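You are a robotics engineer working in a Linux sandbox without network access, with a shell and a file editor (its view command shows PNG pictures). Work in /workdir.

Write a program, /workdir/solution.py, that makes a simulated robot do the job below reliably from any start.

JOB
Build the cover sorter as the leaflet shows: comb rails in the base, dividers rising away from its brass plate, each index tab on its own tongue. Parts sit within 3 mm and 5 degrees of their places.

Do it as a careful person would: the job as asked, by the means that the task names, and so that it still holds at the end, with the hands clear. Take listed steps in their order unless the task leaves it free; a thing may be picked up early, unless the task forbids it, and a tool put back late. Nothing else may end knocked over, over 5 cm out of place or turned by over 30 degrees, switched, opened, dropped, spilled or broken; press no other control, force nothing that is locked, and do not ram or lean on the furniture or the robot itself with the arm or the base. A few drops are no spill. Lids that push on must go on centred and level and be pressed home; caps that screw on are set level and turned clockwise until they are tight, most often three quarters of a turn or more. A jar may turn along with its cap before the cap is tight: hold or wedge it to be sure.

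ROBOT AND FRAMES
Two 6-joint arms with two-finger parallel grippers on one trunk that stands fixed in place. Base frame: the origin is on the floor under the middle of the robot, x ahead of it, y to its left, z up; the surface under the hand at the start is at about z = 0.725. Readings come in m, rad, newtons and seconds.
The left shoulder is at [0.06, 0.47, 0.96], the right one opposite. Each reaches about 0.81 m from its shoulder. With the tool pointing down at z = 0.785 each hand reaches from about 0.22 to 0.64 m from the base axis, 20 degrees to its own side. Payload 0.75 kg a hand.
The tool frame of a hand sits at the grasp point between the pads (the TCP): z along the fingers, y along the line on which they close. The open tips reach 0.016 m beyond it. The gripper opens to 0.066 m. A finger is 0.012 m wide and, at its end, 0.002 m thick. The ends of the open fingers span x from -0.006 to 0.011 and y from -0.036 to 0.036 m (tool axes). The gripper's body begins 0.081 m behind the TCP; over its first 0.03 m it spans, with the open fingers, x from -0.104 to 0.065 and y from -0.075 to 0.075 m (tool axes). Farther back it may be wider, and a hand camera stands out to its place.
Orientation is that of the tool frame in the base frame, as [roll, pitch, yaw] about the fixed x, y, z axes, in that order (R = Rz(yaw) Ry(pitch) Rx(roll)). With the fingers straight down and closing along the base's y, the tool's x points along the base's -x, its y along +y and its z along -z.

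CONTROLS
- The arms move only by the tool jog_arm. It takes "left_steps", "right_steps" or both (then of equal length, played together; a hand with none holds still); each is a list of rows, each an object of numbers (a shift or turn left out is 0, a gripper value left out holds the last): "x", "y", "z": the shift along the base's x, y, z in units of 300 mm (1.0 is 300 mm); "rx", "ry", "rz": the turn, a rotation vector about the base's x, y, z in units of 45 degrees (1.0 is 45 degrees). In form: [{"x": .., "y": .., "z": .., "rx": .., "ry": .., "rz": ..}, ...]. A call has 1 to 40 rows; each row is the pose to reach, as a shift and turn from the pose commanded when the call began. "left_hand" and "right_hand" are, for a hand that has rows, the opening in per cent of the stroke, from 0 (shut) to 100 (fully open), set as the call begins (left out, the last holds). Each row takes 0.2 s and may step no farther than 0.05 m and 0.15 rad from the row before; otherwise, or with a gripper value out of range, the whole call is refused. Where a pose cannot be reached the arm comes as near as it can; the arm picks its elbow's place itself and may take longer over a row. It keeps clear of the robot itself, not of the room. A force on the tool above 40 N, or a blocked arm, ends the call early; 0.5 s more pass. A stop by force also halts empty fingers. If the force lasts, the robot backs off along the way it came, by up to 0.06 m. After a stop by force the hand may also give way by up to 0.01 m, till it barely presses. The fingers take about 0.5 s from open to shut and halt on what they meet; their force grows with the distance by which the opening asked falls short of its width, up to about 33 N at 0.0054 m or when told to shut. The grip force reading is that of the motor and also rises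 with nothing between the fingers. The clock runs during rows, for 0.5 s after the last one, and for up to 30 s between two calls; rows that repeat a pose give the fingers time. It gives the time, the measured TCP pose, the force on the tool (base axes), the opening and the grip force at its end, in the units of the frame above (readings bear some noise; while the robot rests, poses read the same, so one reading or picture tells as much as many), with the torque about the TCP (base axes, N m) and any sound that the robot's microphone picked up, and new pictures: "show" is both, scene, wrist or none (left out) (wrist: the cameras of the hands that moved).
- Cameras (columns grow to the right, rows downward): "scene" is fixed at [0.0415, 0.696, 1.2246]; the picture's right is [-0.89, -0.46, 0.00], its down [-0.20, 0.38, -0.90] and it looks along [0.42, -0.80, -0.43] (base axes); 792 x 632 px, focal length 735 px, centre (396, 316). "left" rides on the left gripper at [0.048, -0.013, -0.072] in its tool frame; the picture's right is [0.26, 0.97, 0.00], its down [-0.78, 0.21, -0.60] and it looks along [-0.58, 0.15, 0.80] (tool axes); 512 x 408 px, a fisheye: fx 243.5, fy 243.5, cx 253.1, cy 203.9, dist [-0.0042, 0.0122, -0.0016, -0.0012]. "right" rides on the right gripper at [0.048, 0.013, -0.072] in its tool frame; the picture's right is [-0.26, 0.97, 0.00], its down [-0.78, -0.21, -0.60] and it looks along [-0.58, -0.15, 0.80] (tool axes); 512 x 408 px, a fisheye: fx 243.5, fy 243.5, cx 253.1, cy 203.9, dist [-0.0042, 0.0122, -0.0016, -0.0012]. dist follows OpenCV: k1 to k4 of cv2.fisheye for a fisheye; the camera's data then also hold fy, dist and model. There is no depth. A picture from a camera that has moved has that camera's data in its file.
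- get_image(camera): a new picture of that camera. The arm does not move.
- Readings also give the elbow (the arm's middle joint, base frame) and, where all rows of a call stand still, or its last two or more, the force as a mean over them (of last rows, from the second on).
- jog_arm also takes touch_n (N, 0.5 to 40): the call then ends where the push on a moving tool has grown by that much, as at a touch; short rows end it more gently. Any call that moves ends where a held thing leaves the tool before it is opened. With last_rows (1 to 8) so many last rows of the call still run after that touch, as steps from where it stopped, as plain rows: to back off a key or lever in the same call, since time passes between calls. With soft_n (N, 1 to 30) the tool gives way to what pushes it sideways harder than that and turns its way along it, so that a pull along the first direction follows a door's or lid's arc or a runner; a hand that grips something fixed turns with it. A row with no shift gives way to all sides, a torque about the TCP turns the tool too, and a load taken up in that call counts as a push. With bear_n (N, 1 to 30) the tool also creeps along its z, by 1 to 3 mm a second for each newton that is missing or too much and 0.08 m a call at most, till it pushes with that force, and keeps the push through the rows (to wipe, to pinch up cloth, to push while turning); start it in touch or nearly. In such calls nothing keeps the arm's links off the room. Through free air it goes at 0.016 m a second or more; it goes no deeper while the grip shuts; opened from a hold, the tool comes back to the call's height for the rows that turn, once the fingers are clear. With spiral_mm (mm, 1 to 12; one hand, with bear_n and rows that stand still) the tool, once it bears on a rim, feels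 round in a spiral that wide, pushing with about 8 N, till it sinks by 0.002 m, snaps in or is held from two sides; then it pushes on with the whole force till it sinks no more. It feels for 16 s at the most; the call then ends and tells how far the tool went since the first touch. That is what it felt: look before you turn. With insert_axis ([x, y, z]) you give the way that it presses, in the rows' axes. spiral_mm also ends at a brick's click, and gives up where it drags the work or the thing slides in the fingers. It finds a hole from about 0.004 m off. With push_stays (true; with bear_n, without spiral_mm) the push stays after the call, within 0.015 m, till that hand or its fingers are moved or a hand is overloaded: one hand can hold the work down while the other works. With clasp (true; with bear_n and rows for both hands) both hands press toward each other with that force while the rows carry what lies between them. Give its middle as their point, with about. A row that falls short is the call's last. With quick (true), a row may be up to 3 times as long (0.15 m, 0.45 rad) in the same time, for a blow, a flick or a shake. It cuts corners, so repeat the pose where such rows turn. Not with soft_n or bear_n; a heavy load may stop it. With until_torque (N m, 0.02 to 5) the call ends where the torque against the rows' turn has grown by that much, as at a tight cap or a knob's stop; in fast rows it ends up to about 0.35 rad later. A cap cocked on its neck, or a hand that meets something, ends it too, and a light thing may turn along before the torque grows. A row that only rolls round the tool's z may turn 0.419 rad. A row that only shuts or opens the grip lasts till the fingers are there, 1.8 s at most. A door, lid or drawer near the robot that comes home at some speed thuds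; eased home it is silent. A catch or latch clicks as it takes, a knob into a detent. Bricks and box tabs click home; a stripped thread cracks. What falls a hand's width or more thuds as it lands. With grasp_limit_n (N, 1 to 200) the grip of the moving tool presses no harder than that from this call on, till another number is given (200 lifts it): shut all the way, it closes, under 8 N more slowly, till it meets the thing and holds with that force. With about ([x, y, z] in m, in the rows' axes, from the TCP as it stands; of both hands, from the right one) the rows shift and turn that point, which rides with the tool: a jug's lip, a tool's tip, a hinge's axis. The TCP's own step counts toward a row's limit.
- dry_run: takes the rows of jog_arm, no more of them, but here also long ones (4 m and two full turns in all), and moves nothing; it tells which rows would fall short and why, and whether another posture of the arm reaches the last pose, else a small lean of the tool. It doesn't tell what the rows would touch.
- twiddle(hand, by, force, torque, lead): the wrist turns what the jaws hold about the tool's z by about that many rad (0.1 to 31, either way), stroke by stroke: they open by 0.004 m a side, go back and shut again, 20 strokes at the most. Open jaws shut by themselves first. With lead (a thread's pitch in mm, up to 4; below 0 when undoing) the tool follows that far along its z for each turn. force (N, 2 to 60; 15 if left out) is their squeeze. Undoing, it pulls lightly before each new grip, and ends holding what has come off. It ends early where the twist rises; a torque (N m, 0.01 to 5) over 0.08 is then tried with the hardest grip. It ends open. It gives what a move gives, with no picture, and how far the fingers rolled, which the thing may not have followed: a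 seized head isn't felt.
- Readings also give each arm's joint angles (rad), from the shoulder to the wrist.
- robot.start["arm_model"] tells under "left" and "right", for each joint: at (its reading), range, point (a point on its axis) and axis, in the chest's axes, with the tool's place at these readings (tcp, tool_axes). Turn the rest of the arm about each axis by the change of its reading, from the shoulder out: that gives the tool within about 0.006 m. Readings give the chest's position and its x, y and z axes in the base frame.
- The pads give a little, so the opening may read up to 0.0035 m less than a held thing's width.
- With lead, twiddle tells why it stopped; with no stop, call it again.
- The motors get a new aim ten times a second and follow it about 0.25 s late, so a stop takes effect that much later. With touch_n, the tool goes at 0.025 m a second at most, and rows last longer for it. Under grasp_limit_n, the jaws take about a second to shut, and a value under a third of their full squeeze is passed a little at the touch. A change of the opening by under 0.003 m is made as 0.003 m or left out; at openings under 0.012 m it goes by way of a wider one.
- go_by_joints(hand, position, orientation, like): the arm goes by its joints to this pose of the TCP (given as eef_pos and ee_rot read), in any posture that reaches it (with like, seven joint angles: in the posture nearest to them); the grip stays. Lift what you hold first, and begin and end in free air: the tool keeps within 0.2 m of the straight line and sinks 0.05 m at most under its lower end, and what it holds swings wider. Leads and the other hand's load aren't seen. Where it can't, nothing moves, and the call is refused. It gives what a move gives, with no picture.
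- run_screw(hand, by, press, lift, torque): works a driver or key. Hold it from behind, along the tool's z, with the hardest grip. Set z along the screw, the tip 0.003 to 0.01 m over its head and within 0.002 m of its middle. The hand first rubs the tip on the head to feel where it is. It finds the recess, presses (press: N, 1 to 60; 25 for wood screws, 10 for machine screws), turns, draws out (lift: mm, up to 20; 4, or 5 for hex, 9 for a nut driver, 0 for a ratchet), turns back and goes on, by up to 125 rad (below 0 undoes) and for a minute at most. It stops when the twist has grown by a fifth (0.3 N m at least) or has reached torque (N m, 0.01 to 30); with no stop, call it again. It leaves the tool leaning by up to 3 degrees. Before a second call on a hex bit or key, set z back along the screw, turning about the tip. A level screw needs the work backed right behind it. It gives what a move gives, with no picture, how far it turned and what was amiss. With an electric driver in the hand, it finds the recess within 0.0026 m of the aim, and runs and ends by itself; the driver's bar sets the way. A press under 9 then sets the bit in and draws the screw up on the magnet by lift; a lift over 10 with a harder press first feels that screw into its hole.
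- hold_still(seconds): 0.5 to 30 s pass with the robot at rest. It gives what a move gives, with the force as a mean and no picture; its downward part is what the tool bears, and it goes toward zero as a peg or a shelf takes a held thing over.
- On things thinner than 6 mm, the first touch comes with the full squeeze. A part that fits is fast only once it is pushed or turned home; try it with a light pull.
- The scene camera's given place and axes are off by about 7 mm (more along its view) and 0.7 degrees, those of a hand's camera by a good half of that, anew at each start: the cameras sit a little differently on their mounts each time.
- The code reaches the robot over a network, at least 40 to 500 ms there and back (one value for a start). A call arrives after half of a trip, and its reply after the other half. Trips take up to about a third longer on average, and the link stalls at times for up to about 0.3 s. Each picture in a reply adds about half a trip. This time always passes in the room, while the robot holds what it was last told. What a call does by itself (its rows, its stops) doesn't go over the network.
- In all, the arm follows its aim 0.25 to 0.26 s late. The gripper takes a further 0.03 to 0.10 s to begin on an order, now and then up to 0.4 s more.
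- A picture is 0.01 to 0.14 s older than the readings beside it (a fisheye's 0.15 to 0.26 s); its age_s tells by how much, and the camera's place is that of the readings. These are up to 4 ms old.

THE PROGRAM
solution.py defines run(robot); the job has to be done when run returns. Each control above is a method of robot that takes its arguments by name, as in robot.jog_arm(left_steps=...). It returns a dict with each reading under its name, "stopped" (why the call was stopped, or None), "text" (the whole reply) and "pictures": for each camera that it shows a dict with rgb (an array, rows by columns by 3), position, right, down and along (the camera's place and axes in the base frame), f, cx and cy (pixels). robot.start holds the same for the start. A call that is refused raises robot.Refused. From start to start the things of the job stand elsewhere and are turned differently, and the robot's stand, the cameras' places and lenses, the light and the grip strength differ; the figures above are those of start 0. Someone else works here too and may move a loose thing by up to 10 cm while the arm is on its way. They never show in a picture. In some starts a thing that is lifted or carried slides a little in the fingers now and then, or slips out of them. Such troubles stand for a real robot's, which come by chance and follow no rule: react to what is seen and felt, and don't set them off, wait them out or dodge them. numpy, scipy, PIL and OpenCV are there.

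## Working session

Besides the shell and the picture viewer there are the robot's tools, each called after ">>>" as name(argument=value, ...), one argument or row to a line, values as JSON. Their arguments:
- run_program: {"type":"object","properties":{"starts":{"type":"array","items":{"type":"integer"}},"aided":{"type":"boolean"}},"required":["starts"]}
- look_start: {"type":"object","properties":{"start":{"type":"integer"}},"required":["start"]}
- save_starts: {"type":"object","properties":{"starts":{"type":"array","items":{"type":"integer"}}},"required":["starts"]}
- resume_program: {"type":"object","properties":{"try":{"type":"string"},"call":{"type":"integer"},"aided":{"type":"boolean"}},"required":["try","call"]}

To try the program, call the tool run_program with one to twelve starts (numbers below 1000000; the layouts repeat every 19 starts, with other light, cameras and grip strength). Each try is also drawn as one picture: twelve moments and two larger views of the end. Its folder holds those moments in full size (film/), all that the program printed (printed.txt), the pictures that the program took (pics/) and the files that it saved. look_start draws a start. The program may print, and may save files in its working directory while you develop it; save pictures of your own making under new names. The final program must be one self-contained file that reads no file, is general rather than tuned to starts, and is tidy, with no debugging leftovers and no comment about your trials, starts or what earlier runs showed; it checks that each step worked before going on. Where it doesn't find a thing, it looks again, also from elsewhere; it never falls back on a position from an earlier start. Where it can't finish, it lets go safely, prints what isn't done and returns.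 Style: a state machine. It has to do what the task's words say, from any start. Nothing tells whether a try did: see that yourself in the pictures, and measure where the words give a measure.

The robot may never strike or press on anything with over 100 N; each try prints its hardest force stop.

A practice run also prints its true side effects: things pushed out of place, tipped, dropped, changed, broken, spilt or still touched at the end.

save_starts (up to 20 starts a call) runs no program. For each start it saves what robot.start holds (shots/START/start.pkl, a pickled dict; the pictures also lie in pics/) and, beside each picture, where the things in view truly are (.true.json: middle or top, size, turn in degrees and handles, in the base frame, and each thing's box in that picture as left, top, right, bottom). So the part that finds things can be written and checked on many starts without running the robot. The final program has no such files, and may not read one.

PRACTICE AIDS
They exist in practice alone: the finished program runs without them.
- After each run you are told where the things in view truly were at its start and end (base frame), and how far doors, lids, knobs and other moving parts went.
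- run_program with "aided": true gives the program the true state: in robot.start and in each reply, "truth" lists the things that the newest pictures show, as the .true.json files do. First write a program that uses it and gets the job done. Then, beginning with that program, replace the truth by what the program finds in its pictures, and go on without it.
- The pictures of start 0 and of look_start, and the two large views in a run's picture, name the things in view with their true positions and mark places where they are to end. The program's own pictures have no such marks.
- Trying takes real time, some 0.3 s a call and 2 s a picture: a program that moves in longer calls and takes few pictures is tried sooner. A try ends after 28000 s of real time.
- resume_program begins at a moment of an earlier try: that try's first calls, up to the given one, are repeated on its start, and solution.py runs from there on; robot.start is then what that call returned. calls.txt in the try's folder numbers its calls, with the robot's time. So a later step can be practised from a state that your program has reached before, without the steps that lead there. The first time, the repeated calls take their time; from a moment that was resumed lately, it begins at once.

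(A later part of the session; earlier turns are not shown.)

```bash
cd /workdir && cat src/a_geometry.py src/b_pictures.py
```

```text
from contextlib import contextmanager
from enum import Enum, auto
from functools import partial
from itertools import product

import cv2
import numpy as np
from scipy.spatial import cKDTree
from scipy.spatial.transform import Rotation

# --------------------------------------------------------------------------------------
# The kit (metres). A part's frame stands at the middle of its foot, x along it, z up.
# The base's x points to the right and its y away from the brass plate.
# --------------------------------------------------------------------------------------
TABLE_Z = 0.725
BASE_SIZE = (0.210, 0.220, 0.020)
GROOVE_X, GROOVE_WIDTH, GROOVE_LENGTH, GROOVE_DEPTH = 0.088, 0.007, 0.197, 0.008
RAIL_SIZE = (0.196, 0.006, 0.048)
SLOT_PITCH, SLOT_WIDTH, SLOT_DEPTH = 0.028, 0.006, 0.020
DIVIDER_LENGTH, DIVIDER_THICKNESS, NOTCH_WIDTH = 0.204, 0.005, 0.007
DIVIDER_HEIGHTS = tuple(0.056 + 0.011 * k for k in range(7))
TONGUE_X = (None, -0.070, -0.042, -0.014, 0.014, 0.042, 0.070)
TONGUE_WIDTH, TONGUE_HEIGHT = 0.016, 0.010
TAB_SIZE = (0.032, 0.012, 0.026)
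TAB_COLOURS = (None, "red", "orange", "yellow", "green", "blue", "purple")
RACK_FLOOR = 0.010
RAIL_RACK_SIZE, RAIL_RACK_PITCH = (0.150, 0.084, 0.022), 0.044
DIVIDER_RACK_SIZE, DIVIDER_RACK_PITCH = (0.130, 0.268, 0.024), 0.038
RACK_ORDER = (1, 0, 4, 2, 6, 3, 5)

EX, EY, EZ = np.eye(3)


# --------------------------------------------------------------------------------------
# Poses
# --------------------------------------------------------------------------------------
def rotation(vector):
    """The rotation matrix of a rotation vector."""
    return cv2.Rodrigues(np.asarray(vector, float))[0]


def rotation_vector(matrix):
    return Rotation.from_matrix(matrix[:3, :3]).as_rotvec()


def pose(position=(0, 0, 0), turn=None):
    """A 4 x 4 pose from a position and a rotation matrix."""
    matrix = np.eye(4)
    matrix[:3, 3] = position
    if turn is not None:
        matrix[:3, :3] = turn
    return matrix


def upright(x, y, z, yaw=0.0):
    return pose((x, y, z), rotation(EZ * yaw))


def nudge(change):
    """The pose of a small shift and rotation vector."""
    return pose(change[:3], rotation(change[3:]))


def inverse(matrix):
    return pose(-matrix[:3, :3].T @ matrix[:3, 3], matrix[:3, :3].T)


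def transform(matrix, points):
    return np.asarray(points, float) @ matrix[:3, :3].T + matrix[:3, 3]


def transform_by_each(matrices, points):
    return points @ np.swapaxes(matrices[:, :3, :3], 1, 2) + matrices[:, None, :3, 3]


def yaw_of(matrix):
    return np.arctan2(matrix[1, 0], matrix[0, 0])


def wrap(angle, period=2 * np.pi):
    return (angle + period / 2) % period - period / 2


def turn_between(a, b):
    return np.arccos(np.clip((np.trace(a[:3, :3].T @ b[:3, :3]) - 1) / 2, -1, 1))


def between(start, end, longest_shift, longest_turn):
    """Evenly spaced poses on the straight way from one pose to another, without the first."""
    shift, turn = end[:3, 3] - start[:3, 3], rotation_vector(end[:3, :3] @ start[:3, :3].T)
    count = 1 + int(max(np.linalg.norm(shift) / longest_shift, np.linalg.norm(turn) / longest_turn))
    return [pose(start[:3, 3] + shift * part, rotation(turn * part) @ start[:3, :3])
            for part in np.arange(1, count + 1) / count]


def frame_twists(matrix):
    """Columns: the world twists of shifts along and turns about a frame's own axes."""
    axes = matrix[:3, :3]
    return np.block([[axes, np.cross(matrix[:3, 3], axes.T).T], [np.zeros((3, 3)), axes]])


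# --------------------------------------------------------------------------------------
# Shapes: points on the edges, to match with pictures, and boxes, to know what hides what
# --------------------------------------------------------------------------------------
class Shape:
    def __init__(self):
        self.rows = []
        self.boxes = []

    def add_edge(self, start, end, normal_a, normal_b):
        """Points 1 mm apart; 'stride' is the spacing at which a point is still used."""
        start, end = np.array(start, float), np.array(end, float)
        length = np.linalg.norm(end - start)
        count = max(1, int(length / 0.001) - 1)
        for index in range(count):
            away = abs(index - count // 2)
            stride = 0.001 * (away & -away) if away else length
            point = start + (end - start) * (index + 1) / (count + 1)
            self.rows.append(np.r_[point, (end - start) / length, normal_a, normal_b, stride])

    def add_solid(self, low, high):
        self.boxes.append((low, high))

    def add_block(self, size):
        low, high = np.multiply(size, (-0.5, -0.5, 0)), np.multiply(size, (0.5, 0.5, 1))
        self.add_solid(low, high)
        self.add_outline([(low[0], 0), (high[0], 0), (high[0], high[2]), (low[0], high[2])], size[1])

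    def add_outline(self, corners, thickness):
        """The edges of a plate whose outline runs anticlockwise in x and z."""
        corners = np.array([(x, 0, z) for x, z in corners])
        sides = np.roll(corners, -1, axis=0) - corners
        normals = np.cross(EY, sides / np.linalg.norm(sides, axis=1, keepdims=True))
        half = EY * thickness / 2
        for k, (corner, side, normal) in enumerate(zip(corners, sides, normals)):
            self.add_edge(corner + half, corner + side + half, normal, EY)
            self.add_edge(corner - half, corner + side - half, normal, -EY)
            if normals[k - 1] @ side < 0:
                self.add_edge(corner - half, corner + half, normals[k - 1], normal)

    def finish(self):
        rows = np.array(self.rows).reshape(-1, 13)
        self.points, self.directions = rows[:, 0:3], rows[:, 3:6]
        self.normals_a, self.normals_b, self.strides = rows[:, 6:9], rows[:, 9:12], rows[:, 12]
        self.boxes = np.array(self.boxes, float).reshape(-1, 2, 3)
        corners = np.r_[self.points, self.boxes.reshape(-1, 3)]
        self.bounds = np.array([corners.min(axis=0), corners.max(axis=0)])
        return self

    def hides(self, eye, points):
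        """Which of the points lie behind one of the boxes (all in the shape's frame)."""
        rays = points - eye
        rays = np.where(np.abs(rays) < 1e-9, 1e-9, rays)[:, None]
        hidden = np.ones(len(points), bool)
        for boxes in (self.bounds[None], self.boxes):
            near, far = (boxes[:, 0] + 2e-4 - eye) / rays[hidden], (boxes[:, 1] - 2e-4 - eye) / rays[hidden]
            enter, leave = np.minimum(near, far).max(axis=2), np.maximum(near, far).min(axis=2)
            hidden[hidden] = ((enter < leave) & (enter < 1) & (leave > 0)).any(axis=1)
        return hidden

    def distance(self, points, within):
        """How far outside the boxes the points lie, as far as that is less than 'within'."""
        distance = np.full(points.shape[:-1], within)
        near = ((points > self.bounds[0] - within) & (points < self.bounds[1] + within)).all(axis=-1)
        outside = np.abs(points[near][:, None] - self.boxes.mean(axis=1)) - np.ptp(self.boxes, axis=1) / 2
        apart = np.linalg.norm(np.maximum(outside, 0), axis=2) + np.minimum(outside.max(axis=2), 0)
        distance[near] = np.minimum(within, apart.min(axis=1))
        return distance


def block_shape(size):
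    shape = Shape()
    shape.add_block(size)
    return shape.finish()


def merged_shape(placed_shapes):
    """One shape from several that are shifted, but not turned."""
    merged = Shape()
    for shape, local in placed_shapes:
        merged.rows += list(shape.rows + np.r_[local[:3, 3], np.zeros(10)])
        merged.boxes += list(shape.boxes + local[:3, 3])
    return merged.finish()


def base_shape():
    shape = Shape()
    shape.add_block(BASE_SIZE)
    across, along = EX * GROOVE_WIDTH / 2, EY * GROOVE_LENGTH / 2
    for x in (-GROOVE_X, GROOVE_X):
        middle = np.array([x, 0, BASE_SIZE[2]])
        for sign in (-1, 1):
            shape.add_edge(middle + sign * across - along, middle + sign * across + along, EZ, -sign * EX)
            shape.add_edge(middle + sign * along - across, middle + sign * along + across, EZ, -sign * EY)
    return shape.finish()


def rail_shape():
    shape = Shape()
    end, half, top = RAIL_SIZE[0] / 2, RAIL_SIZE[1] / 2, RAIL_SIZE[2]
    floor = top - SLOT_DEPTH
    corners, tooth_end = [(-end, 0), (end, 0), (end, top)], end
    for k in range(3, -4, -1):
        right, left = k * SLOT_PITCH + SLOT_WIDTH / 2, k * SLOT_PITCH - SLOT_WIDTH / 2
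        corners += [(right, top), (right, floor), (left, floor), (left, top)]
        shape.add_solid((right, -half, 0), (tooth_end, half, top))
        tooth_end = left
    shape.add_solid((-end, -half, 0), (tooth_end, half, top))
    shape.add_solid((-end, -half, 0), (end, half, floor))
    shape.add_outline(corners + [(-end, top)], RAIL_SIZE[1])
    return shape.finish()


def divider_shape(rank):
    shape = Shape()
    end, half, top = DIVIDER_LENGTH / 2, DIVIDER_THICKNESS / 2, DIVIDER_HEIGHTS[rank]
    inner, outer = GROOVE_X - NOTCH_WIDTH / 2, GROOVE_X + NOTCH_WIDTH / 2
    corners = [(-end, 0), (-outer, 0), (-outer, SLOT_DEPTH), (-inner, SLOT_DEPTH), (-inner, 0),
               (inner, 0), (inner, SLOT_DEPTH), (outer, SLOT_DEPTH), (outer, 0), (end, 0), (end, top)]
    for left, right, foot in ((-end, end, SLOT_DEPTH), (-end, -outer, 0), (-inner, inner, 0), (outer, end, 0)):
        shape.add_solid((left, -half, foot), (right, half, top))
    if TONGUE_X[rank] is not None:
        left, right = TONGUE_X[rank] - TONGUE_WIDTH / 2, TONGUE_X[rank] + TONGUE_WIDTH / 2
        tip = top + TONGUE_HEIGHT
        corners += [(right, top), (right, tip), (left, tip), (left, top)]
        shape.add_solid((left, -half, SLOT_DEPTH), (right, half, tip))
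    shape.add_outline(corners + [(-end, top)], DIVIDER_THICKNESS)
    return shape.finish()


# --------------------------------------------------------------------------------------
# Pictures
# --------------------------------------------------------------------------------------
# Each colour runs from a pale to a deep tint: log(red / green) and log(blue / green), less the table's.
TINTS = {
    "red": ((0.70, 0.06), (1.20, 0.02)), "orange": ((0.50, -0.40), (0.72, -0.85)),
    "yellow": ((0.15, -0.36), (0.33, -1.20)), "green": ((-0.22, -0.17), (-0.42, -0.30)),
    "blue": ((-0.08, 0.40), (-0.28, 0.55)), "purple": ((0.33, 0.45), (0.53, 0.68)),
    "table": ((-0.02, 0.00), (0.02, -0.01)), "walnut": ((0.24, 0.10), (0.48, -0.12)),
    "cherry": ((0.46, -0.10), (0.80, -0.42)), "plywood": ((0.20, -0.05), (0.37, -0.30)),
}


class Picture:
    """One picture with its lens and the maps that the matching works on."""

    DIRECTIONS = 8

    def __init__(self, data):
        self.rgb = np.ascontiguousarray(data["rgb"])
        self.focal = np.array([data["f"], data.get("fy", data["f"])])
        self.centre = np.array([data["cx"], data["cy"]])
        self.distortion = np.array(data["dist"]) if "dist" in data else None
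        axes = np.array([data["right"], data["down"], data["along"]]).T
        self.given_pose = pose(data["position"], Rotation.from_matrix(axes).as_matrix())
        self.height, self.width = self.rgb.shape[:2]
        self.smooth = cv2.GaussianBlur(self.rgb.astype(np.float32), (0, 0), 0.6)
        red, green, blue = cv2.split(self.smooth)
        self.features = cv2.merge([(red + green + blue) / 3, 1.6 * (red - green), 0.8 * (green - blue)])
        self.usable = np.zeros((self.height, self.width), np.uint8)
        self.usable[3:-3, 3:-3] = 1
        if self.distortion is not None:
            rows, columns = np.ogrid[:self.height, :self.width]
            self.usable[np.hypot(columns - self.centre[0], rows - self.centre[1]) > 1.03 * self.focal[0]] = 0
        self.eye = self.given_pose
        self._distances = self._tints = None

    def tints(self):
        if self._tints is None:
            logs = np.log(self.smooth + 8)
            tints = logs[..., ::2] - logs[..., 1:2]
            greenish = tints[(self.usable > 0) & (tints.max(axis=2) < -0.02)]
            self._tints = tints - (np.median(greenish, axis=0) if len(greenish) > 3000 else np.float32(-0.14))
        return self._tints

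    def likeness(self, colour, pixels):
        """How well (0 to 1) the pixels fit a colour."""
        pale, deep = np.array(TINTS[colour], np.float32)
        off, span = self.lookup(self.tints(), pixels) - pale, deep - pale
        off -= np.clip(off @ span / (span @ span), 0, 1)[..., None] * span
        return np.exp(-(off ** 2).sum(axis=-1) / (2 * 0.08 ** 2))

    def view(self, points, hiders=()):
        """The pixels of points in the room, and which of them can be seen."""
        pixels = self.project(transform(inverse(self.eye), points))
        seen = self.lookup(self.usable, pixels) > 0
        for hider in hiders:
            into = inverse(hider.pose())
            seen[seen] = ~hider.shape.hides(transform(into, self.eye[:3, 3]), transform(into, points[seen]))
        return pixels, seen

    def _bend(self, angle):
        return np.polyval(np.r_[self.distortion[::-1], 1], angle * angle)

    def project(self, points):
        """Pixels of points given in the camera's frame."""
        if self.distortion is None:
            scale = 1 / np.maximum(points[..., 2], 1e-4)
        else:
            radius = np.hypot(points[..., 0], points[..., 1]) + 1e-12
            angle = np.minimum(np.arctan2(radius, points[..., 2]), 1.6)
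            scale = angle * self._bend(angle) / radius
        return self.centre + self.focal * points[..., :2] * scale[..., None]

    def rays(self, pixels):
        """Directions, in the camera's frame, in which pixels look."""
        flat = (np.asarray(pixels, float) - self.centre) / self.focal
        radius = np.linalg.norm(flat, axis=-1, keepdims=True) + 1e-12
        angle = np.arctan(radius)
        if self.distortion is not None:
            for _ in range(6):
                angle = radius / self._bend(angle)
        return np.concatenate([flat / radius * np.sin(angle), np.cos(angle)], axis=-1)

    def lookup(self, image, pixels):
        """The nearest pixel's value; the picture's border stands for what lies outside."""
        columns = np.clip(np.rint(pixels[..., 0]).astype(int), 0, self.width - 1)
        rows = np.clip(np.rint(pixels[..., 1]).astype(int), 0, self.height - 1)
        return image[rows, columns]

    @staticmethod
    def sample(image, pixels):
        pixels = pixels.astype(np.float32)
        return cv2.remap(image, pixels[..., 0], pixels[..., 1], cv2.INTER_LINEAR, borderMode=cv2.BORDER_REPLICATE)

    def edge_distances(self):
        """For each direction of an edge's normal, the distance to the nearest such edge."""
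        if self._distances is None:
            gx = cv2.Sobel(self.features, cv2.CV_32F, 1, 0, scale=1 / 8)
            gy = cv2.Sobel(self.features, cv2.CV_32F, 0, 1, scale=1 / 8)
            xx, xy, yy = (cv2.GaussianBlur((a * b).sum(axis=2), (0, 0), 0.7) for a, b in ((gx, gx), (gx, gy), (gy, gy)))
            angle = 0.5 * np.arctan2(2 * xy, xx - yy)
            normal = np.dstack([np.cos(angle), np.sin(angle)])
            slope = np.linalg.norm(gx * normal[..., :1] + gy * normal[..., 1:], axis=2)
            grid = np.dstack(np.meshgrid(np.arange(self.width), np.arange(self.height)))
            crest = (slope >= self.sample(slope, grid + normal)) & (slope >= self.sample(slope, grid - normal))
            crest &= (slope > 0.035 * (self.features[..., 0] + 40)) & (self.usable > 0)
            step = np.pi / self.DIRECTIONS
            self._distances = np.array([
                cv2.distanceTransform((~(crest & (np.abs(wrap(angle - k * step, np.pi)) < step))).astype(np.uint8),
                                      cv2.DIST_L2, 3) for k in range(self.DIRECTIONS)])
        return self._distances

    def edge_distance(self, pixels, normals):
        """How far each pixel is from an edge with such a normal."""
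        turn = np.arctan2(normals[..., 1], normals[..., 0])
        direction = np.rint(turn * self.DIRECTIONS / np.pi).astype(int) % self.DIRECTIONS
        columns = np.clip(np.rint(pixels[..., 0]).astype(int), 0, self.width - 1)
        rows = np.clip(np.rint(pixels[..., 1]).astype(int), 0, self.height - 1)
        return self.edge_distances()[direction, rows, columns]

    def find_edges(self, pixels, normals, reach):
        """Along each normal, the offset of the likeliest edge and how clear it is (0 to 1)."""
        offsets = np.arange(-reach - 1, reach + 1.01, 0.5)
        line = pixels[:, None] + offsets[None, :, None] * normals[:, None]
        aside = normals[:, None, ::-1] * (-1, 1)
        profile = sum(self.sample(self.features, line + k * aside) for k in (-1, 0, 1)) / 3
        slope = np.linalg.norm(profile[:, 2:] - profile[:, :-2], axis=2)
        before, middle, after = slope[:, :-2], slope[:, 1:-1], slope[:, 2:]
        contrast = middle / (profile[:, 2:-2, 0] + 40)
        offsets = offsets[2:-2]
        score = ((middle >= before) & (middle > after)) * np.minimum(contrast, 0.15) * np.exp(-(offsets / reach) ** 2)
        best = (np.arange(len(pixels)), score.argmax(axis=1))
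        curvature = np.minimum(before[best] - 2 * middle[best] + after[best], -1e-6)
        offset = offsets[best[1]] + np.clip(0.25 * (before[best] - after[best]) / curvature, -0.3, 0.3)
        return offset, (score[best] > 0) * np.clip((contrast[best] - 0.02) / 0.05, 0, 1)
```

```bash
cd /workdir && cat src/c_arms.py src/d_world.py
```

```text
# --------------------------------------------------------------------------------------
# Arms. Joint vectors are (waist, shoulder, elbow, forearm roll, wrist pitch, wrist roll);
# the kinematics take one vector or a whole array of them.
# --------------------------------------------------------------------------------------
JOINTS = [0, 1, 3, 4, 5, 6]
JOINT_AXES = (2, 1, 1, 0, 1, 0)
JOINT_ZEROS = np.array([0, 0, -np.pi / 2, 0, 0, 0])
LINKS = np.array([(0, 0, 0), (0.05955, 0, 0.3), (0.3, 0, 0), (0, 0, 0), (0, 0, 0), (0.2, 0, 0)])
UPPER_ARM, FOREARM, HAND_LENGTH = np.linalg.norm(LINKS[[1, 2, 5]], axis=1)
LIMIT_MARGINS = np.array([0.06, 0.015, 0.06, 0.06, 0.06, 0.06])
FULL_OPENING = 0.066
TOOL_IN_WRIST = np.array([[0, 0, 1], [0, 1, 0], [-1, 0, 0]], float)

# One finger, with y measured outward from its pad: two convex pieces, and its straight edges,
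# each with the side from which it is seen.
FINGER_PIECES = (
    np.array([(8.6, 0, 16), (8.2, 2, 16), (-1.7, 0, 16), (-1.7, 2, 16), (18, 6, -37), (18, 24, -33),
              (-28, 7.2, -56), (-14, 24, -35)]) / 1000,
    np.array([(18, 6, -37), (18, 26, -34), (25, 7, -43), (25, 28, -43), (28.5, 7, -50), (28.5, 30, -50),
              (27, 7, -58), (27, 31, -58), (-28, 7.2, -56), (-21, 8, -80), (18, 8, -80), (18, 38, -80),
              (-21, 38, -80)]) / 1000,
)
FINGER_EDGES = np.array([
    [(8.6, 3.0, 13.5), (14.9, 17.1, -18.3), (1, 0, 0)],
    [(9.1, 0.2, 13.0), (14.2, 3.5, -16.0), (1, 0, 0)],
    [(-2.9, 0.3, 12.1), (-22.6, 5.7, -41.7), (0, -1, 0)],
    [(7.0, -0.1, 15.6), (0.0, -0.1, 15.7), (0, -1, 0)],
]) / 1000
# The gripper's bar, its fisheye, the mount opposite, and its motor.
HAND_BOXES = np.array([
    [(-30, -75, -111), (30, 75, -81)], [(30, -32, -115), (66, 32, -62)],
    [(-106, -23, -135), (-30, 23, -81)], [(-35, -45, -230), (35, 45, -111)],
]) / 1000
# The controller keeps balls round the hand (x, y, z, radius) off a box round the robot's stand (front, side, top).
HAND_BALLS = np.array([(0, 0, 0, 30), (-61, 0, -134, 66), (0, 25, -15, 31), (0, -25, -15, 31), (-20, 0, -87, 85)]) / 1000
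STAND = (0.168, 0.246, 0.826)


def room_to_stand(tools):
    centres = transform_by_each(tools.reshape(-1, 4, 4), HAND_BALLS[:, :3])
    outside = np.linalg.norm(np.maximum(np.abs(centres) - STAND, 0), axis=2)
    return (outside - HAND_BALLS[:, 3] - 0.015).min(axis=1).reshape(tools.shape[:-2])


def hand_points(opening):
    """Points on a hand, each with the room that it needs."""
    tip, root = FINGER_PIECES[0][:4], FINGER_PIECES[0][4:]
    tip, root = np.r_[tip, [(tip[1] + tip[3]) / 2]], np.r_[root, [(root[1] + root[3]) / 2]]
    finger = np.concatenate([tip + part * (root - tip) for part in np.linspace(0, 1, 13)] + [FINGER_PIECES[1]])
    finger = finger + EY * opening / 2
    groups = [(finger, 0.001), (finger * (1, -1, 1), 0.001), (np.outer((-0.14, -0.17, -0.2, -0.23), EZ), 0.05)]
    for low, high in HAND_BOXES[:3]:
        axes = [np.linspace(a, b, 2 + int((b - a) / 0.016)) for a, b in zip(low, high)]
        points = np.stack(np.meshgrid(*axes), axis=-1).reshape(-1, 3)
        groups.append((points[((points[:, :2] == high[:2]).any(axis=1)) | (points[:, :2] == low[:2]).any(axis=1)
                              | (points[:, 2] == high[2])], 0.007))
    return np.concatenate([np.c_[points, np.full(len(points), room)] for points, room in groups])


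def finger_shape(opening):
    shape = Shape()
    for side in (-1, 1):
        for start, end, normal in (FINGER_EDGES + np.outer((1, 1, 0), EY * opening / 2)) * (1, side, 1):
            shape.add_edge(start, end, normal, normal)
    return shape.finish()


def axis_rotation(axis, angles):
    """Rotation matrices about x, y or z (0, 1, 2)."""
    a, b = (axis + 1) % 3, (axis + 2) % 3
    matrix = np.zeros(np.shape(angles) + (3, 3))
    matrix[..., axis, axis] = 1
    matrix[..., a, a] = matrix[..., b, b] = np.cos(angles)
    matrix[..., b, a] = np.sin(angles)
    matrix[..., a, b] = -matrix[..., b, a]
    return matrix


def tool_pose(position, heading, lean=0.0):
    """A tool that points down with its camera side toward a heading, then leans its tips that way."""
    return pose(position, axis_rotation(2, heading) @ axis_rotation(1, -lean) @ np.diag((1.0, -1.0, -1.0)))


class Arm:
    """One arm's kinematics and its latest readings."""

    def __init__(self, name, start):
        self.name = name
        model = start["arm_model"][name]
        self.limits = np.array(model["range"])[JOINTS]
        self.shoulder = np.add(start["chest position"], model["point"][1])
        self.side = np.sign(self.shoulder[1])
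        mirror = model["axis"][0][2]
        self.signs = np.array([mirror, 1, 1, mirror, 1, mirror])
        self.read(start)

    def chain(self, joints):
        """The tool's pose, and each joint's axis and a point on it."""
        shape = np.shape(joints)[:-1]
        tool, axes, points = np.zeros(shape + (4, 4)), np.empty(shape + (6, 3)), np.empty(shape + (6, 3))
        frame, place = np.eye(3), self.shoulder
        for k, axis in enumerate(JOINT_AXES):
            frame = frame @ axis_rotation(axis, joints[..., k] + JOINT_ZEROS[k])
            axes[..., k, :], points[..., k, :] = frame[..., axis], place
            place = place + frame @ LINKS[k]
        tool[..., :3, :3], tool[..., :3, 3], tool[..., 3, 3] = frame @ TOOL_IN_WRIST, place, 1
        return tool, axes, points

    def forward(self, joints):
        return self.chain(joints)[0]

    def wrist(self, tool):
        """From the shoulder to the wrist."""
        return tool[..., :3, 3] - HAND_LENGTH * tool[..., :3, 2] - self.shoulder

    def solve(self, tool):
        """The joints for a tool pose, with the elbow up; out of reach, the arm points at it."""
        wrist = self.wrist(tool)
        span = np.linalg.norm(wrist, axis=-1)
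        joints = np.empty(np.shape(span) + (6,))
        joints[..., 0] = np.arctan2(wrist[..., 1], wrist[..., 0])
        dip = -np.arcsin(wrist[..., 2] / span)
        upper, fore = (np.arccos(np.clip((a * a + span * span - b * b) / (2 * a * span), -1, 1))
                       for a, b in ((UPPER_ARM, FOREARM), (FOREARM, UPPER_ARM)))
        joints[..., 1] = dip - upper + np.arctan2(LINKS[1, 2], LINKS[1, 0])
        joints[..., 2] = dip + fore - joints[..., 1] - JOINT_ZEROS[2]
        forearm = axis_rotation(2, joints[..., 0]) @ axis_rotation(1, dip + fore)
        rest = np.swapaxes(forearm, -1, -2) @ tool[..., :3, :3] @ TOOL_IN_WRIST.T
        joints[..., 3] = np.arctan2(rest[..., 1, 0], -rest[..., 2, 0])
        joints[..., 4] = np.arccos(np.clip(rest[..., 0, 0], -1, 1))
        joints[..., 5] = np.arctan2(rest[..., 0, 1], rest[..., 0, 2])
        return joints

    def leeway(self, joints, tools=None):
        """How far (rad) the joints are from a limit, a stretched elbow, a straight wrist or the robot's stand."""
        bend = joints[..., 2] + JOINT_ZEROS[2] + np.arctan2(LINKS[1, 2], LINKS[1, 0])
        to_limits = np.minimum(joints - self.limits[:, 0], self.limits[:, 1] - joints) - LIMIT_MARGINS
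        to_stand = 8 * room_to_stand(self.forward(joints) if tools is None else tools)
        return np.min([to_limits.min(axis=-1), bend - 0.36, 2.4 - bend, joints[..., 4] - 0.25,
                       2.0 - np.abs(joints[..., 3]), to_stand], axis=0)

    def mismatch(self, joints, target):
        """How far a pose is from the tool at these joints, and the Jacobian there."""
        tool, axes, points = self.chain(joints)
        error = np.r_[target[:3, 3] - tool[:3, 3], rotation_vector(target[:3, :3] @ tool[:3, :3].T)]
        return error, np.r_[np.cross(axes, tool[:3, 3] - points).T, axes.T]

    def loads(self, joints):
        """Roughly, the torque that the arm's own weight puts on each joint."""
        tool, axes, points = self.chain(joints)
        hand = tool[..., :3, 3] - 0.11 * tool[..., :3, 2] - 0.01 * tool[..., :3, 0]
        loads = np.zeros(np.shape(joints))
        for last, mass, place in ((2, 0.6, points[..., 2, :]), (3, 0.5, points[..., 3, :]), (5, 0.9, hand)):
            levers = np.cross(axes, place[..., None, :] - points)[..., 2]
            loads[..., :last] -= 9.81 * mass * levers[..., :last]
        return loads

    def read(self, reply):
        """Take in a reply's readings; the joint angles are sharpened with the tool's pose."""
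        joints = np.array(reply[self.name + "_joint angles"])[JOINTS] * self.signs
        tool = pose(reply[self.name + "_eef_pos"], Rotation.from_euler("xyz", reply[self.name + "_ee_rot"]).as_matrix())
        error, jacobian = self.mismatch(joints, tool)
        weighted = jacobian.T * np.repeat((1 / 0.00015, 1 / 0.0007), 3) ** 2
        self.joints = joints + np.linalg.solve(weighted @ jacobian + np.eye(6) / 0.0006 ** 2, weighted @ error)
        self.opening = reply[self.name + "_grip_width"]
        self.force = np.array(reply[self.name + "_wrist_force"])


# --------------------------------------------------------------------------------------
# The world: one Kalman filter over the arms' errors and the poses of all things
# --------------------------------------------------------------------------------------
OFFSET_SPREAD = (0.025, 0.018, 0.02, 0.055, 0.035, 0.045)
SAG_SPREAD = (1e-6, 0.0015, 0.001, 0.012, 0.02, 1e-6)
PLAY_SPREAD = np.array((0.0012, 0.0015, 0.0012, 0.003, 0.003, 0.002))
READING_SPREAD = 0.0004
MOUNT_SPREAD = (0.0035, 0.0035, 0.0045, 0.004, 0.004, 0.004)
PIXEL_SPREAD = 0.9
FEWEST_POINTS = 9


def on_table(shift, turn):
    """The spreads of a thing that stands on the table."""
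    return (shift, shift, 1e-4, 5e-4, 5e-4, turn)


class Body:
    """A frame that rides on a parent (a hand, another body or the room), maybe with a shape."""

    def __init__(self, name, shape, local, parent, slots):
        self.name, self.shape, self.local, self.parent, self.slots = name, shape, local, parent, slots
        self.present = False

    def pose(self):
        return self.local if self.parent is None else self.parent.pose() @ self.local

    def twists(self, size):
        """How each entry of the filter's state moves this body."""
        twists = np.zeros((6, size)) if self.parent is None else self.parent.twists(size)
        twists[:, self.slots] += frame_twists(self.pose())
        return twists

    def shift(self, change):
        self.local = self.local @ nudge(change[self.slots])


class Hand:
    """Where a tool truly is: the arm's readings plus each joint's offset, sag and play."""

    def __init__(self, arm, slots):
        self.arm, self.name, self.slots = arm, arm.name, slots
        self.local = np.zeros(18)
        self.camera = self.fingers = self.drive = None
        self.take_reading()

    def take_reading(self):
        self.joints = self.arm.joints
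        self.loads = self.arm.loads(self.joints)
        self._chain = (None, None)

    def error(self, joints=None):
        """True minus read joint angles, here or at other joint angles."""
        loads = self.loads if joints is None else self.arm.loads(joints)
        return self.local[:6] + self.local[6:12] * loads + self.local[12:]

    def joints_for(self, tools):
        """The readings at which the tool truly has these poses."""
        joints = self.arm.solve(tools)
        return joints - self.error(joints - self.error())

    def poses_at(self, joints):
        return self.arm.forward(joints + self.error(joints))

    def chain(self):
        if self._chain[0] is not self.local:
            self._chain = (self.local, self.arm.chain(self.joints + self.error()))
        return self._chain[1]

    def pose(self):
        return self.chain()[0]

    def twists(self, size):
        _, axes, points = self.chain()
        joint_twists = np.r_[np.cross(points, axes).T, axes.T]
        twists = np.zeros((6, size))
        twists[:, self.slots] = np.hstack([joint_twists, joint_twists * self.loads, joint_twists])
        return twists

    def shift(self, change):
        self.local = self.local + change[self.slots]


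class Sighting:
    """The edge points of some bodies that a camera ought to see, and where in the picture."""

    def __init__(self, picture, camera, bodies, hiders, spacing=3.0):
        self.picture, self.camera, self.bodies = picture, camera, bodies
        eye = camera.pose()
        found = [np.zeros((0, 7))]
        for number, body in enumerate(bodies):
            shape, place = body.shape, body.pose()
            seen_from = inverse(eye) @ place
            to_eye = inverse(seen_from)[:3, 3] - shape.points
            chosen = np.flatnonzero(((to_eye * shape.normals_a).sum(axis=1) > 0) | ((to_eye * shape.normals_b).sum(axis=1) > 0))
            pixels = picture.project(transform(seen_from, shape.points[chosen]))
            further = picture.project(transform(seen_from, shape.points[chosen] + 1e-4 * shape.directions[chosen]))
            apart = np.linalg.norm(further - pixels, axis=1) / 1e-4 * shape.strides[chosen]
            chosen = chosen[(apart >= spacing) & (picture.lookup(picture.usable, pixels) > 0)]
            found.append(np.c_[transform(place, shape.points[chosen]), shape.directions[chosen] @ place[:3, :3].T,
                               np.full(len(chosen), number)])
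        found = np.concatenate(found)
        for hider in hiders:
            into = inverse(hider.pose())
            found = found[~hider.shape.hides(transform(into, eye[:3, 3]), transform(into, found[:, :3]))]
        self.owner = found[:, 6].astype(int)
        self.local = np.zeros((len(found), 3))
        self.local_directions = np.zeros((len(found), 3))
        for number, body in enumerate(bodies):
            mine, place = self.owner == number, body.pose()
            self.local[mine] = transform(inverse(place), found[mine, :3])
            self.local_directions[mine] = found[mine, 3:6] @ place[:3, :3]
        self.refresh()

    def refresh(self):
        """Project the points anew, and find how world twists move their pixels."""
        points, directions = np.zeros_like(self.local), np.zeros_like(self.local)
        for number, body in enumerate(self.bodies):
            mine, place = self.owner == number, body.pose()
            points[mine] = transform(place, self.local[mine])
            directions[mine] = self.local_directions[mine] @ place[:3, :3].T
        into = inverse(self.camera.pose())
        self.pixels = self.picture.project(transform(into, points))
        slopes = np.stack([self.picture.project(transform(into, points + 1e-5 * axis)) - self.pixels
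                           for axis in np.eye(3)], axis=2) / 1e-5
        tangents = np.einsum("nij,nj->ni", slopes, directions)
        self.normals = tangents[:, ::-1] * (-1, 1) / (np.linalg.norm(tangents, axis=1, keepdims=True) + 1e-9)
        self.flow = np.concatenate([slopes, np.cross(points[:, None], slopes)], axis=2)
        self.wrenches = np.einsum("ni,nij->nj", self.normals, self.flow)

    def crowded(self):
        """Points with another edge so close beside them that the two blur into one."""
        crowded = np.zeros(len(self.pixels), bool)
        if len(self.pixels) > 1:
            a, b = cKDTree(self.pixels).query_pairs(3.6, output_type="ndarray").T
            beside = np.abs(((self.pixels[a] - self.pixels[b]) * self.normals[a]).sum(axis=1))
            parallel = np.abs((self.normals[a] * self.normals[b]).sum(axis=1)) > 0.9
            close = parallel & (beside > 0.3) & (beside < 2.4)
            crowded[a[close]] = crowded[b[close]] = True
        return crowded


class World:
    def __init__(self, arms):
        self.covariance = np.zeros((0, 0))
        self.frames = []
        self.random = np.random.default_rng(0)
        self.hands = {}
        for name, arm in arms.items():
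            hand = Hand(arm, self._allot(np.r_[OFFSET_SPREAD, SAG_SPREAD, PLAY_SPREAD]))
            self.frames.append(hand)
            self.hands[name] = hand
            self.impose(hand, None, arm.forward(arm.joints), (0.004, 0.004, 0.005, 1, 1, 1))

    def _allot(self, spreads):
        size = len(self.covariance)
        self.covariance = np.pad(self.covariance, (0, len(spreads)))
        self.covariance[size:, size:] = np.diag(np.square(spreads))
        return slice(size, size + len(spreads))

    def add(self, name, shape, local, parent, spreads):
        body = Body(name, shape, local, parent, self._allot(spreads))
        self.frames.append(body)
        return body

    def solids(self):
        return [frame for frame in self.frames if isinstance(frame, Body) and frame.present]

    def twists(self, frame):
        return frame.twists(len(self.covariance))

    def loosen(self, body, spreads):
        """The body may have moved by about this much, in its own axes."""
        self.covariance[body.slots, body.slots] += np.diag(np.square(spreads))

    def put(self, body, local, parent, spreads):
        """Forget what was known of a body and set it down anew."""
        body.local, body.parent = local, parent
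        self.covariance[body.slots] = 0
        self.covariance[:, body.slots] = 0
        self.loosen(body, spreads)

    def attach(self, body, parent):
        """From now on the body rides on another parent; it stays where it is."""
        place, moved_by = body.pose(), self.twists(body)
        if parent is not None:
            moved_by -= self.twists(parent)
        change = np.eye(len(self.covariance))
        change[body.slots] = np.linalg.solve(frame_twists(place), moved_by)
        self.covariance = change @ self.covariance @ change.T
        body.local, body.parent = place if parent is None else inverse(parent.pose()) @ place, parent

    def turn_frame(self, body, turn):
        """Describe a body that is the same after a turn by the turned frame."""
        change = np.eye(len(self.covariance))
        change[body.slots, body.slots] = np.kron(np.eye(2), turn[:3, :3].T)
        body.local, self.covariance = body.local @ turn, change @ self.covariance @ change.T

    def _own_moves(self, frame, relative_to):
        moved_by = self.twists(frame) - (0 if relative_to is None else self.twists(relative_to))
        return np.linalg.solve(frame_twists(frame.pose()), moved_by)

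    def spread(self, frame, relative_to=None):
        """How well a frame's pose is known, in its own axes."""
        moved_by = self._own_moves(frame, relative_to)
        return np.sqrt(np.diag(moved_by @ self.covariance @ moved_by.T))

    def impose(self, frame, relative_to, local, spreads):
        """Learn that a frame has this pose relative to another one (or the room), within these spreads."""
        off = inverse(frame.pose()) @ (local if relative_to is None else relative_to.pose() @ local)
        moved_by = self._own_moves(frame, relative_to)
        shared = moved_by @ self.covariance
        gain = np.linalg.solve(shared @ moved_by.T + np.diag(np.square(spreads)), shared).T
        self.restore(self.snapshot(), gain @ np.r_[off[:3, 3], rotation_vector(off)])
        self.covariance -= gain @ shared

    def take_readings(self):
        """A joint's play is partly forgotten as the arm moves."""
        for hand in self.hands.values():
            kept = np.exp(-np.abs(hand.arm.joints - hand.joints).max() / 0.3)
            play = slice(hand.slots.stop - 6, hand.slots.stop)
            hand.local = hand.local * np.r_[np.ones(12), np.full(6, kept)]
            self.covariance[play] *= kept
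            self.covariance[:, play] *= kept
            self.covariance[play, play] += np.diag((1 - kept ** 2) * PLAY_SPREAD ** 2)
            hand.take_reading()

    def snapshot(self):
        return [frame.local for frame in self.frames], self.covariance.copy()

    def restore(self, snapshot, change=None):
        """Go back to a snapshot, and then on by a change of the state."""
        for frame, local in zip(self.frames, snapshot[0]):
            frame.local = local
            if change is not None:
                frame.shift(change)
        self.covariance = snapshot[1].copy()

    def mask_fingers(self, picture, hand):
        into = inverse(hand.camera.local)
        mask = np.zeros_like(picture.usable)
        for side in (-1, 1):
            for piece in FINGER_PIECES:
                corners = transform(into, (piece + EY * hand.arm.opening / 2) * (1, side, 1))
                outline = cv2.convexHull(picture.project(corners).astype(np.float32))
                cv2.fillConvexPoly(mask, np.rint(outline).astype(np.int32), 1)
        picture.usable[cv2.dilate(mask, np.ones((9, 9), np.uint8)) > 0] = 0

    def _search(self, sighting, moved_by, covariance):
        """The change of the state, within what is unknown, that lays a body's edges on the picture's."""
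        values, vectors = np.linalg.eigh(moved_by @ covariance @ moved_by.T)
        root = vectors * np.sqrt(np.maximum(values, 1e-16))
        some = self.random.permutation(len(sighting.pixels))[:160]
        flow, pixels, normals = sighting.flow[some] @ root, sighting.pixels[some], sighting.normals[some]
        _, sizes, directions = np.linalg.svd(flow.reshape(-1, 6) / np.sqrt(len(some)))
        if sizes[0] < 0.6:
            return np.zeros(len(covariance))
        guesses = np.r_[np.zeros((1, 6)), 1.3 * self.random.standard_normal((int(min(3000, 60 + 25 * sizes[0] ** 2)), 6))]
        blur = max(1.0, sizes[0] / 4)
        while True:
            distance = sighting.picture.edge_distance(pixels + np.einsum("nij,gj->gni", flow, guesses), normals)
            score = np.exp(-0.5 * (distance / blur) ** 2).mean(axis=1) - 0.006 * (guesses ** 2).sum(axis=1)
            guesses = guesses[np.argsort(-score)[:max(6, len(guesses) // 25)]]
            if blur < 0.8:
                break
            steps = self.random.standard_normal((len(guesses) * 20, 6)) * np.minimum(0.7, 0.7 * blur / sizes) @ directions
            guesses = np.r_[guesses, np.repeat(guesses, 20, axis=0) + steps]
            blur *= 0.75
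        return covariance @ moved_by.T @ np.linalg.solve(root.T, guesses[0])

    def _refine(self, sighting, prior, change, reaches):
        """Gauss-Newton on the edges; returns the change, the new covariance and each point's agreement."""
        trust = np.where(sighting.crowded(), 0.1, 1.0) / PIXEL_SPREAD ** 2
        prior_information = np.linalg.inv(prior[1])
        for reach in reaches:
            self.restore(prior, change)
            sighting.refresh()
            offset, clarity = sighting.picture.find_edges(sighting.pixels, sighting.normals, reach)
            jacobian, eye = np.zeros((len(offset), len(change))), self.twists(sighting.camera)
            for number, body in enumerate(sighting.bodies):
                mine = sighting.owner == number
                jacobian[mine] = sighting.wrenches[mine] @ (self.twists(body) - eye)
            step = np.zeros(len(change))
            for scale in (0.6 * reach, 0.4 * reach):
                weight = trust * clarity / (1 + ((offset - jacobian @ step) / scale) ** 2) ** 2
                information = prior_information + jacobian.T @ (weight[:, None] * jacobian)
                step = np.linalg.solve(information, jacobian.T @ (weight * offset) - prior_information @ change)
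            change = change + step
        self.restore(prior, change)
        return change, np.linalg.inv(information), (np.abs(offset - jacobian @ step) < 1.0) * np.minimum(1, 2 * clarity)

    def observe(self, picture, camera, bodies, least=0.5):
        """Fit the bodies, one after the other and then together, to a picture, and learn from it.

        Returns for each body the share of its edges that were found and the number of points looked at.
        """
        for hand in self.hands.values():
            play = slice(hand.slots.stop - 6, hand.slots.stop)
            self.covariance[play, play] += np.eye(6) * READING_SPREAD ** 2
        before, total, report, matched = self.snapshot(), np.zeros(len(self.covariance)), {}, []
        for body in bodies:
            sighting = Sighting(picture, camera, [body], self.solids())
            report[body] = (0.0, len(sighting.pixels))
            if len(sighting.pixels) < FEWEST_POINTS:
                continue
            prior = self.snapshot()
            change = self._search(sighting, self.twists(body) - self.twists(camera), prior[1])
            self.restore(prior, change)
            sighting = Sighting(picture, camera, [body], self.solids())
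            if len(sighting.pixels) >= FEWEST_POINTS:
                change, covariance, agreement = self._refine(sighting, prior, change, (3, 2, 2))
                report[body] = (agreement.mean(), len(agreement))
            if report[body][0] >= least:
                self.covariance, total = covariance, total + change
                matched.append(body)
            else:
                self.restore(prior)
        if matched:
            sighting = Sighting(picture, camera, matched, self.solids())
            _, covariance, agreement = self._refine(sighting, before, total, (2, 2))
            self.covariance = (covariance + covariance.T) / 2
            for number, body in enumerate(matched):
                mine = sighting.owner == number
                report[body] = (agreement[mine].sum() / max(1, mine.sum()), mine.sum())
        return report
```

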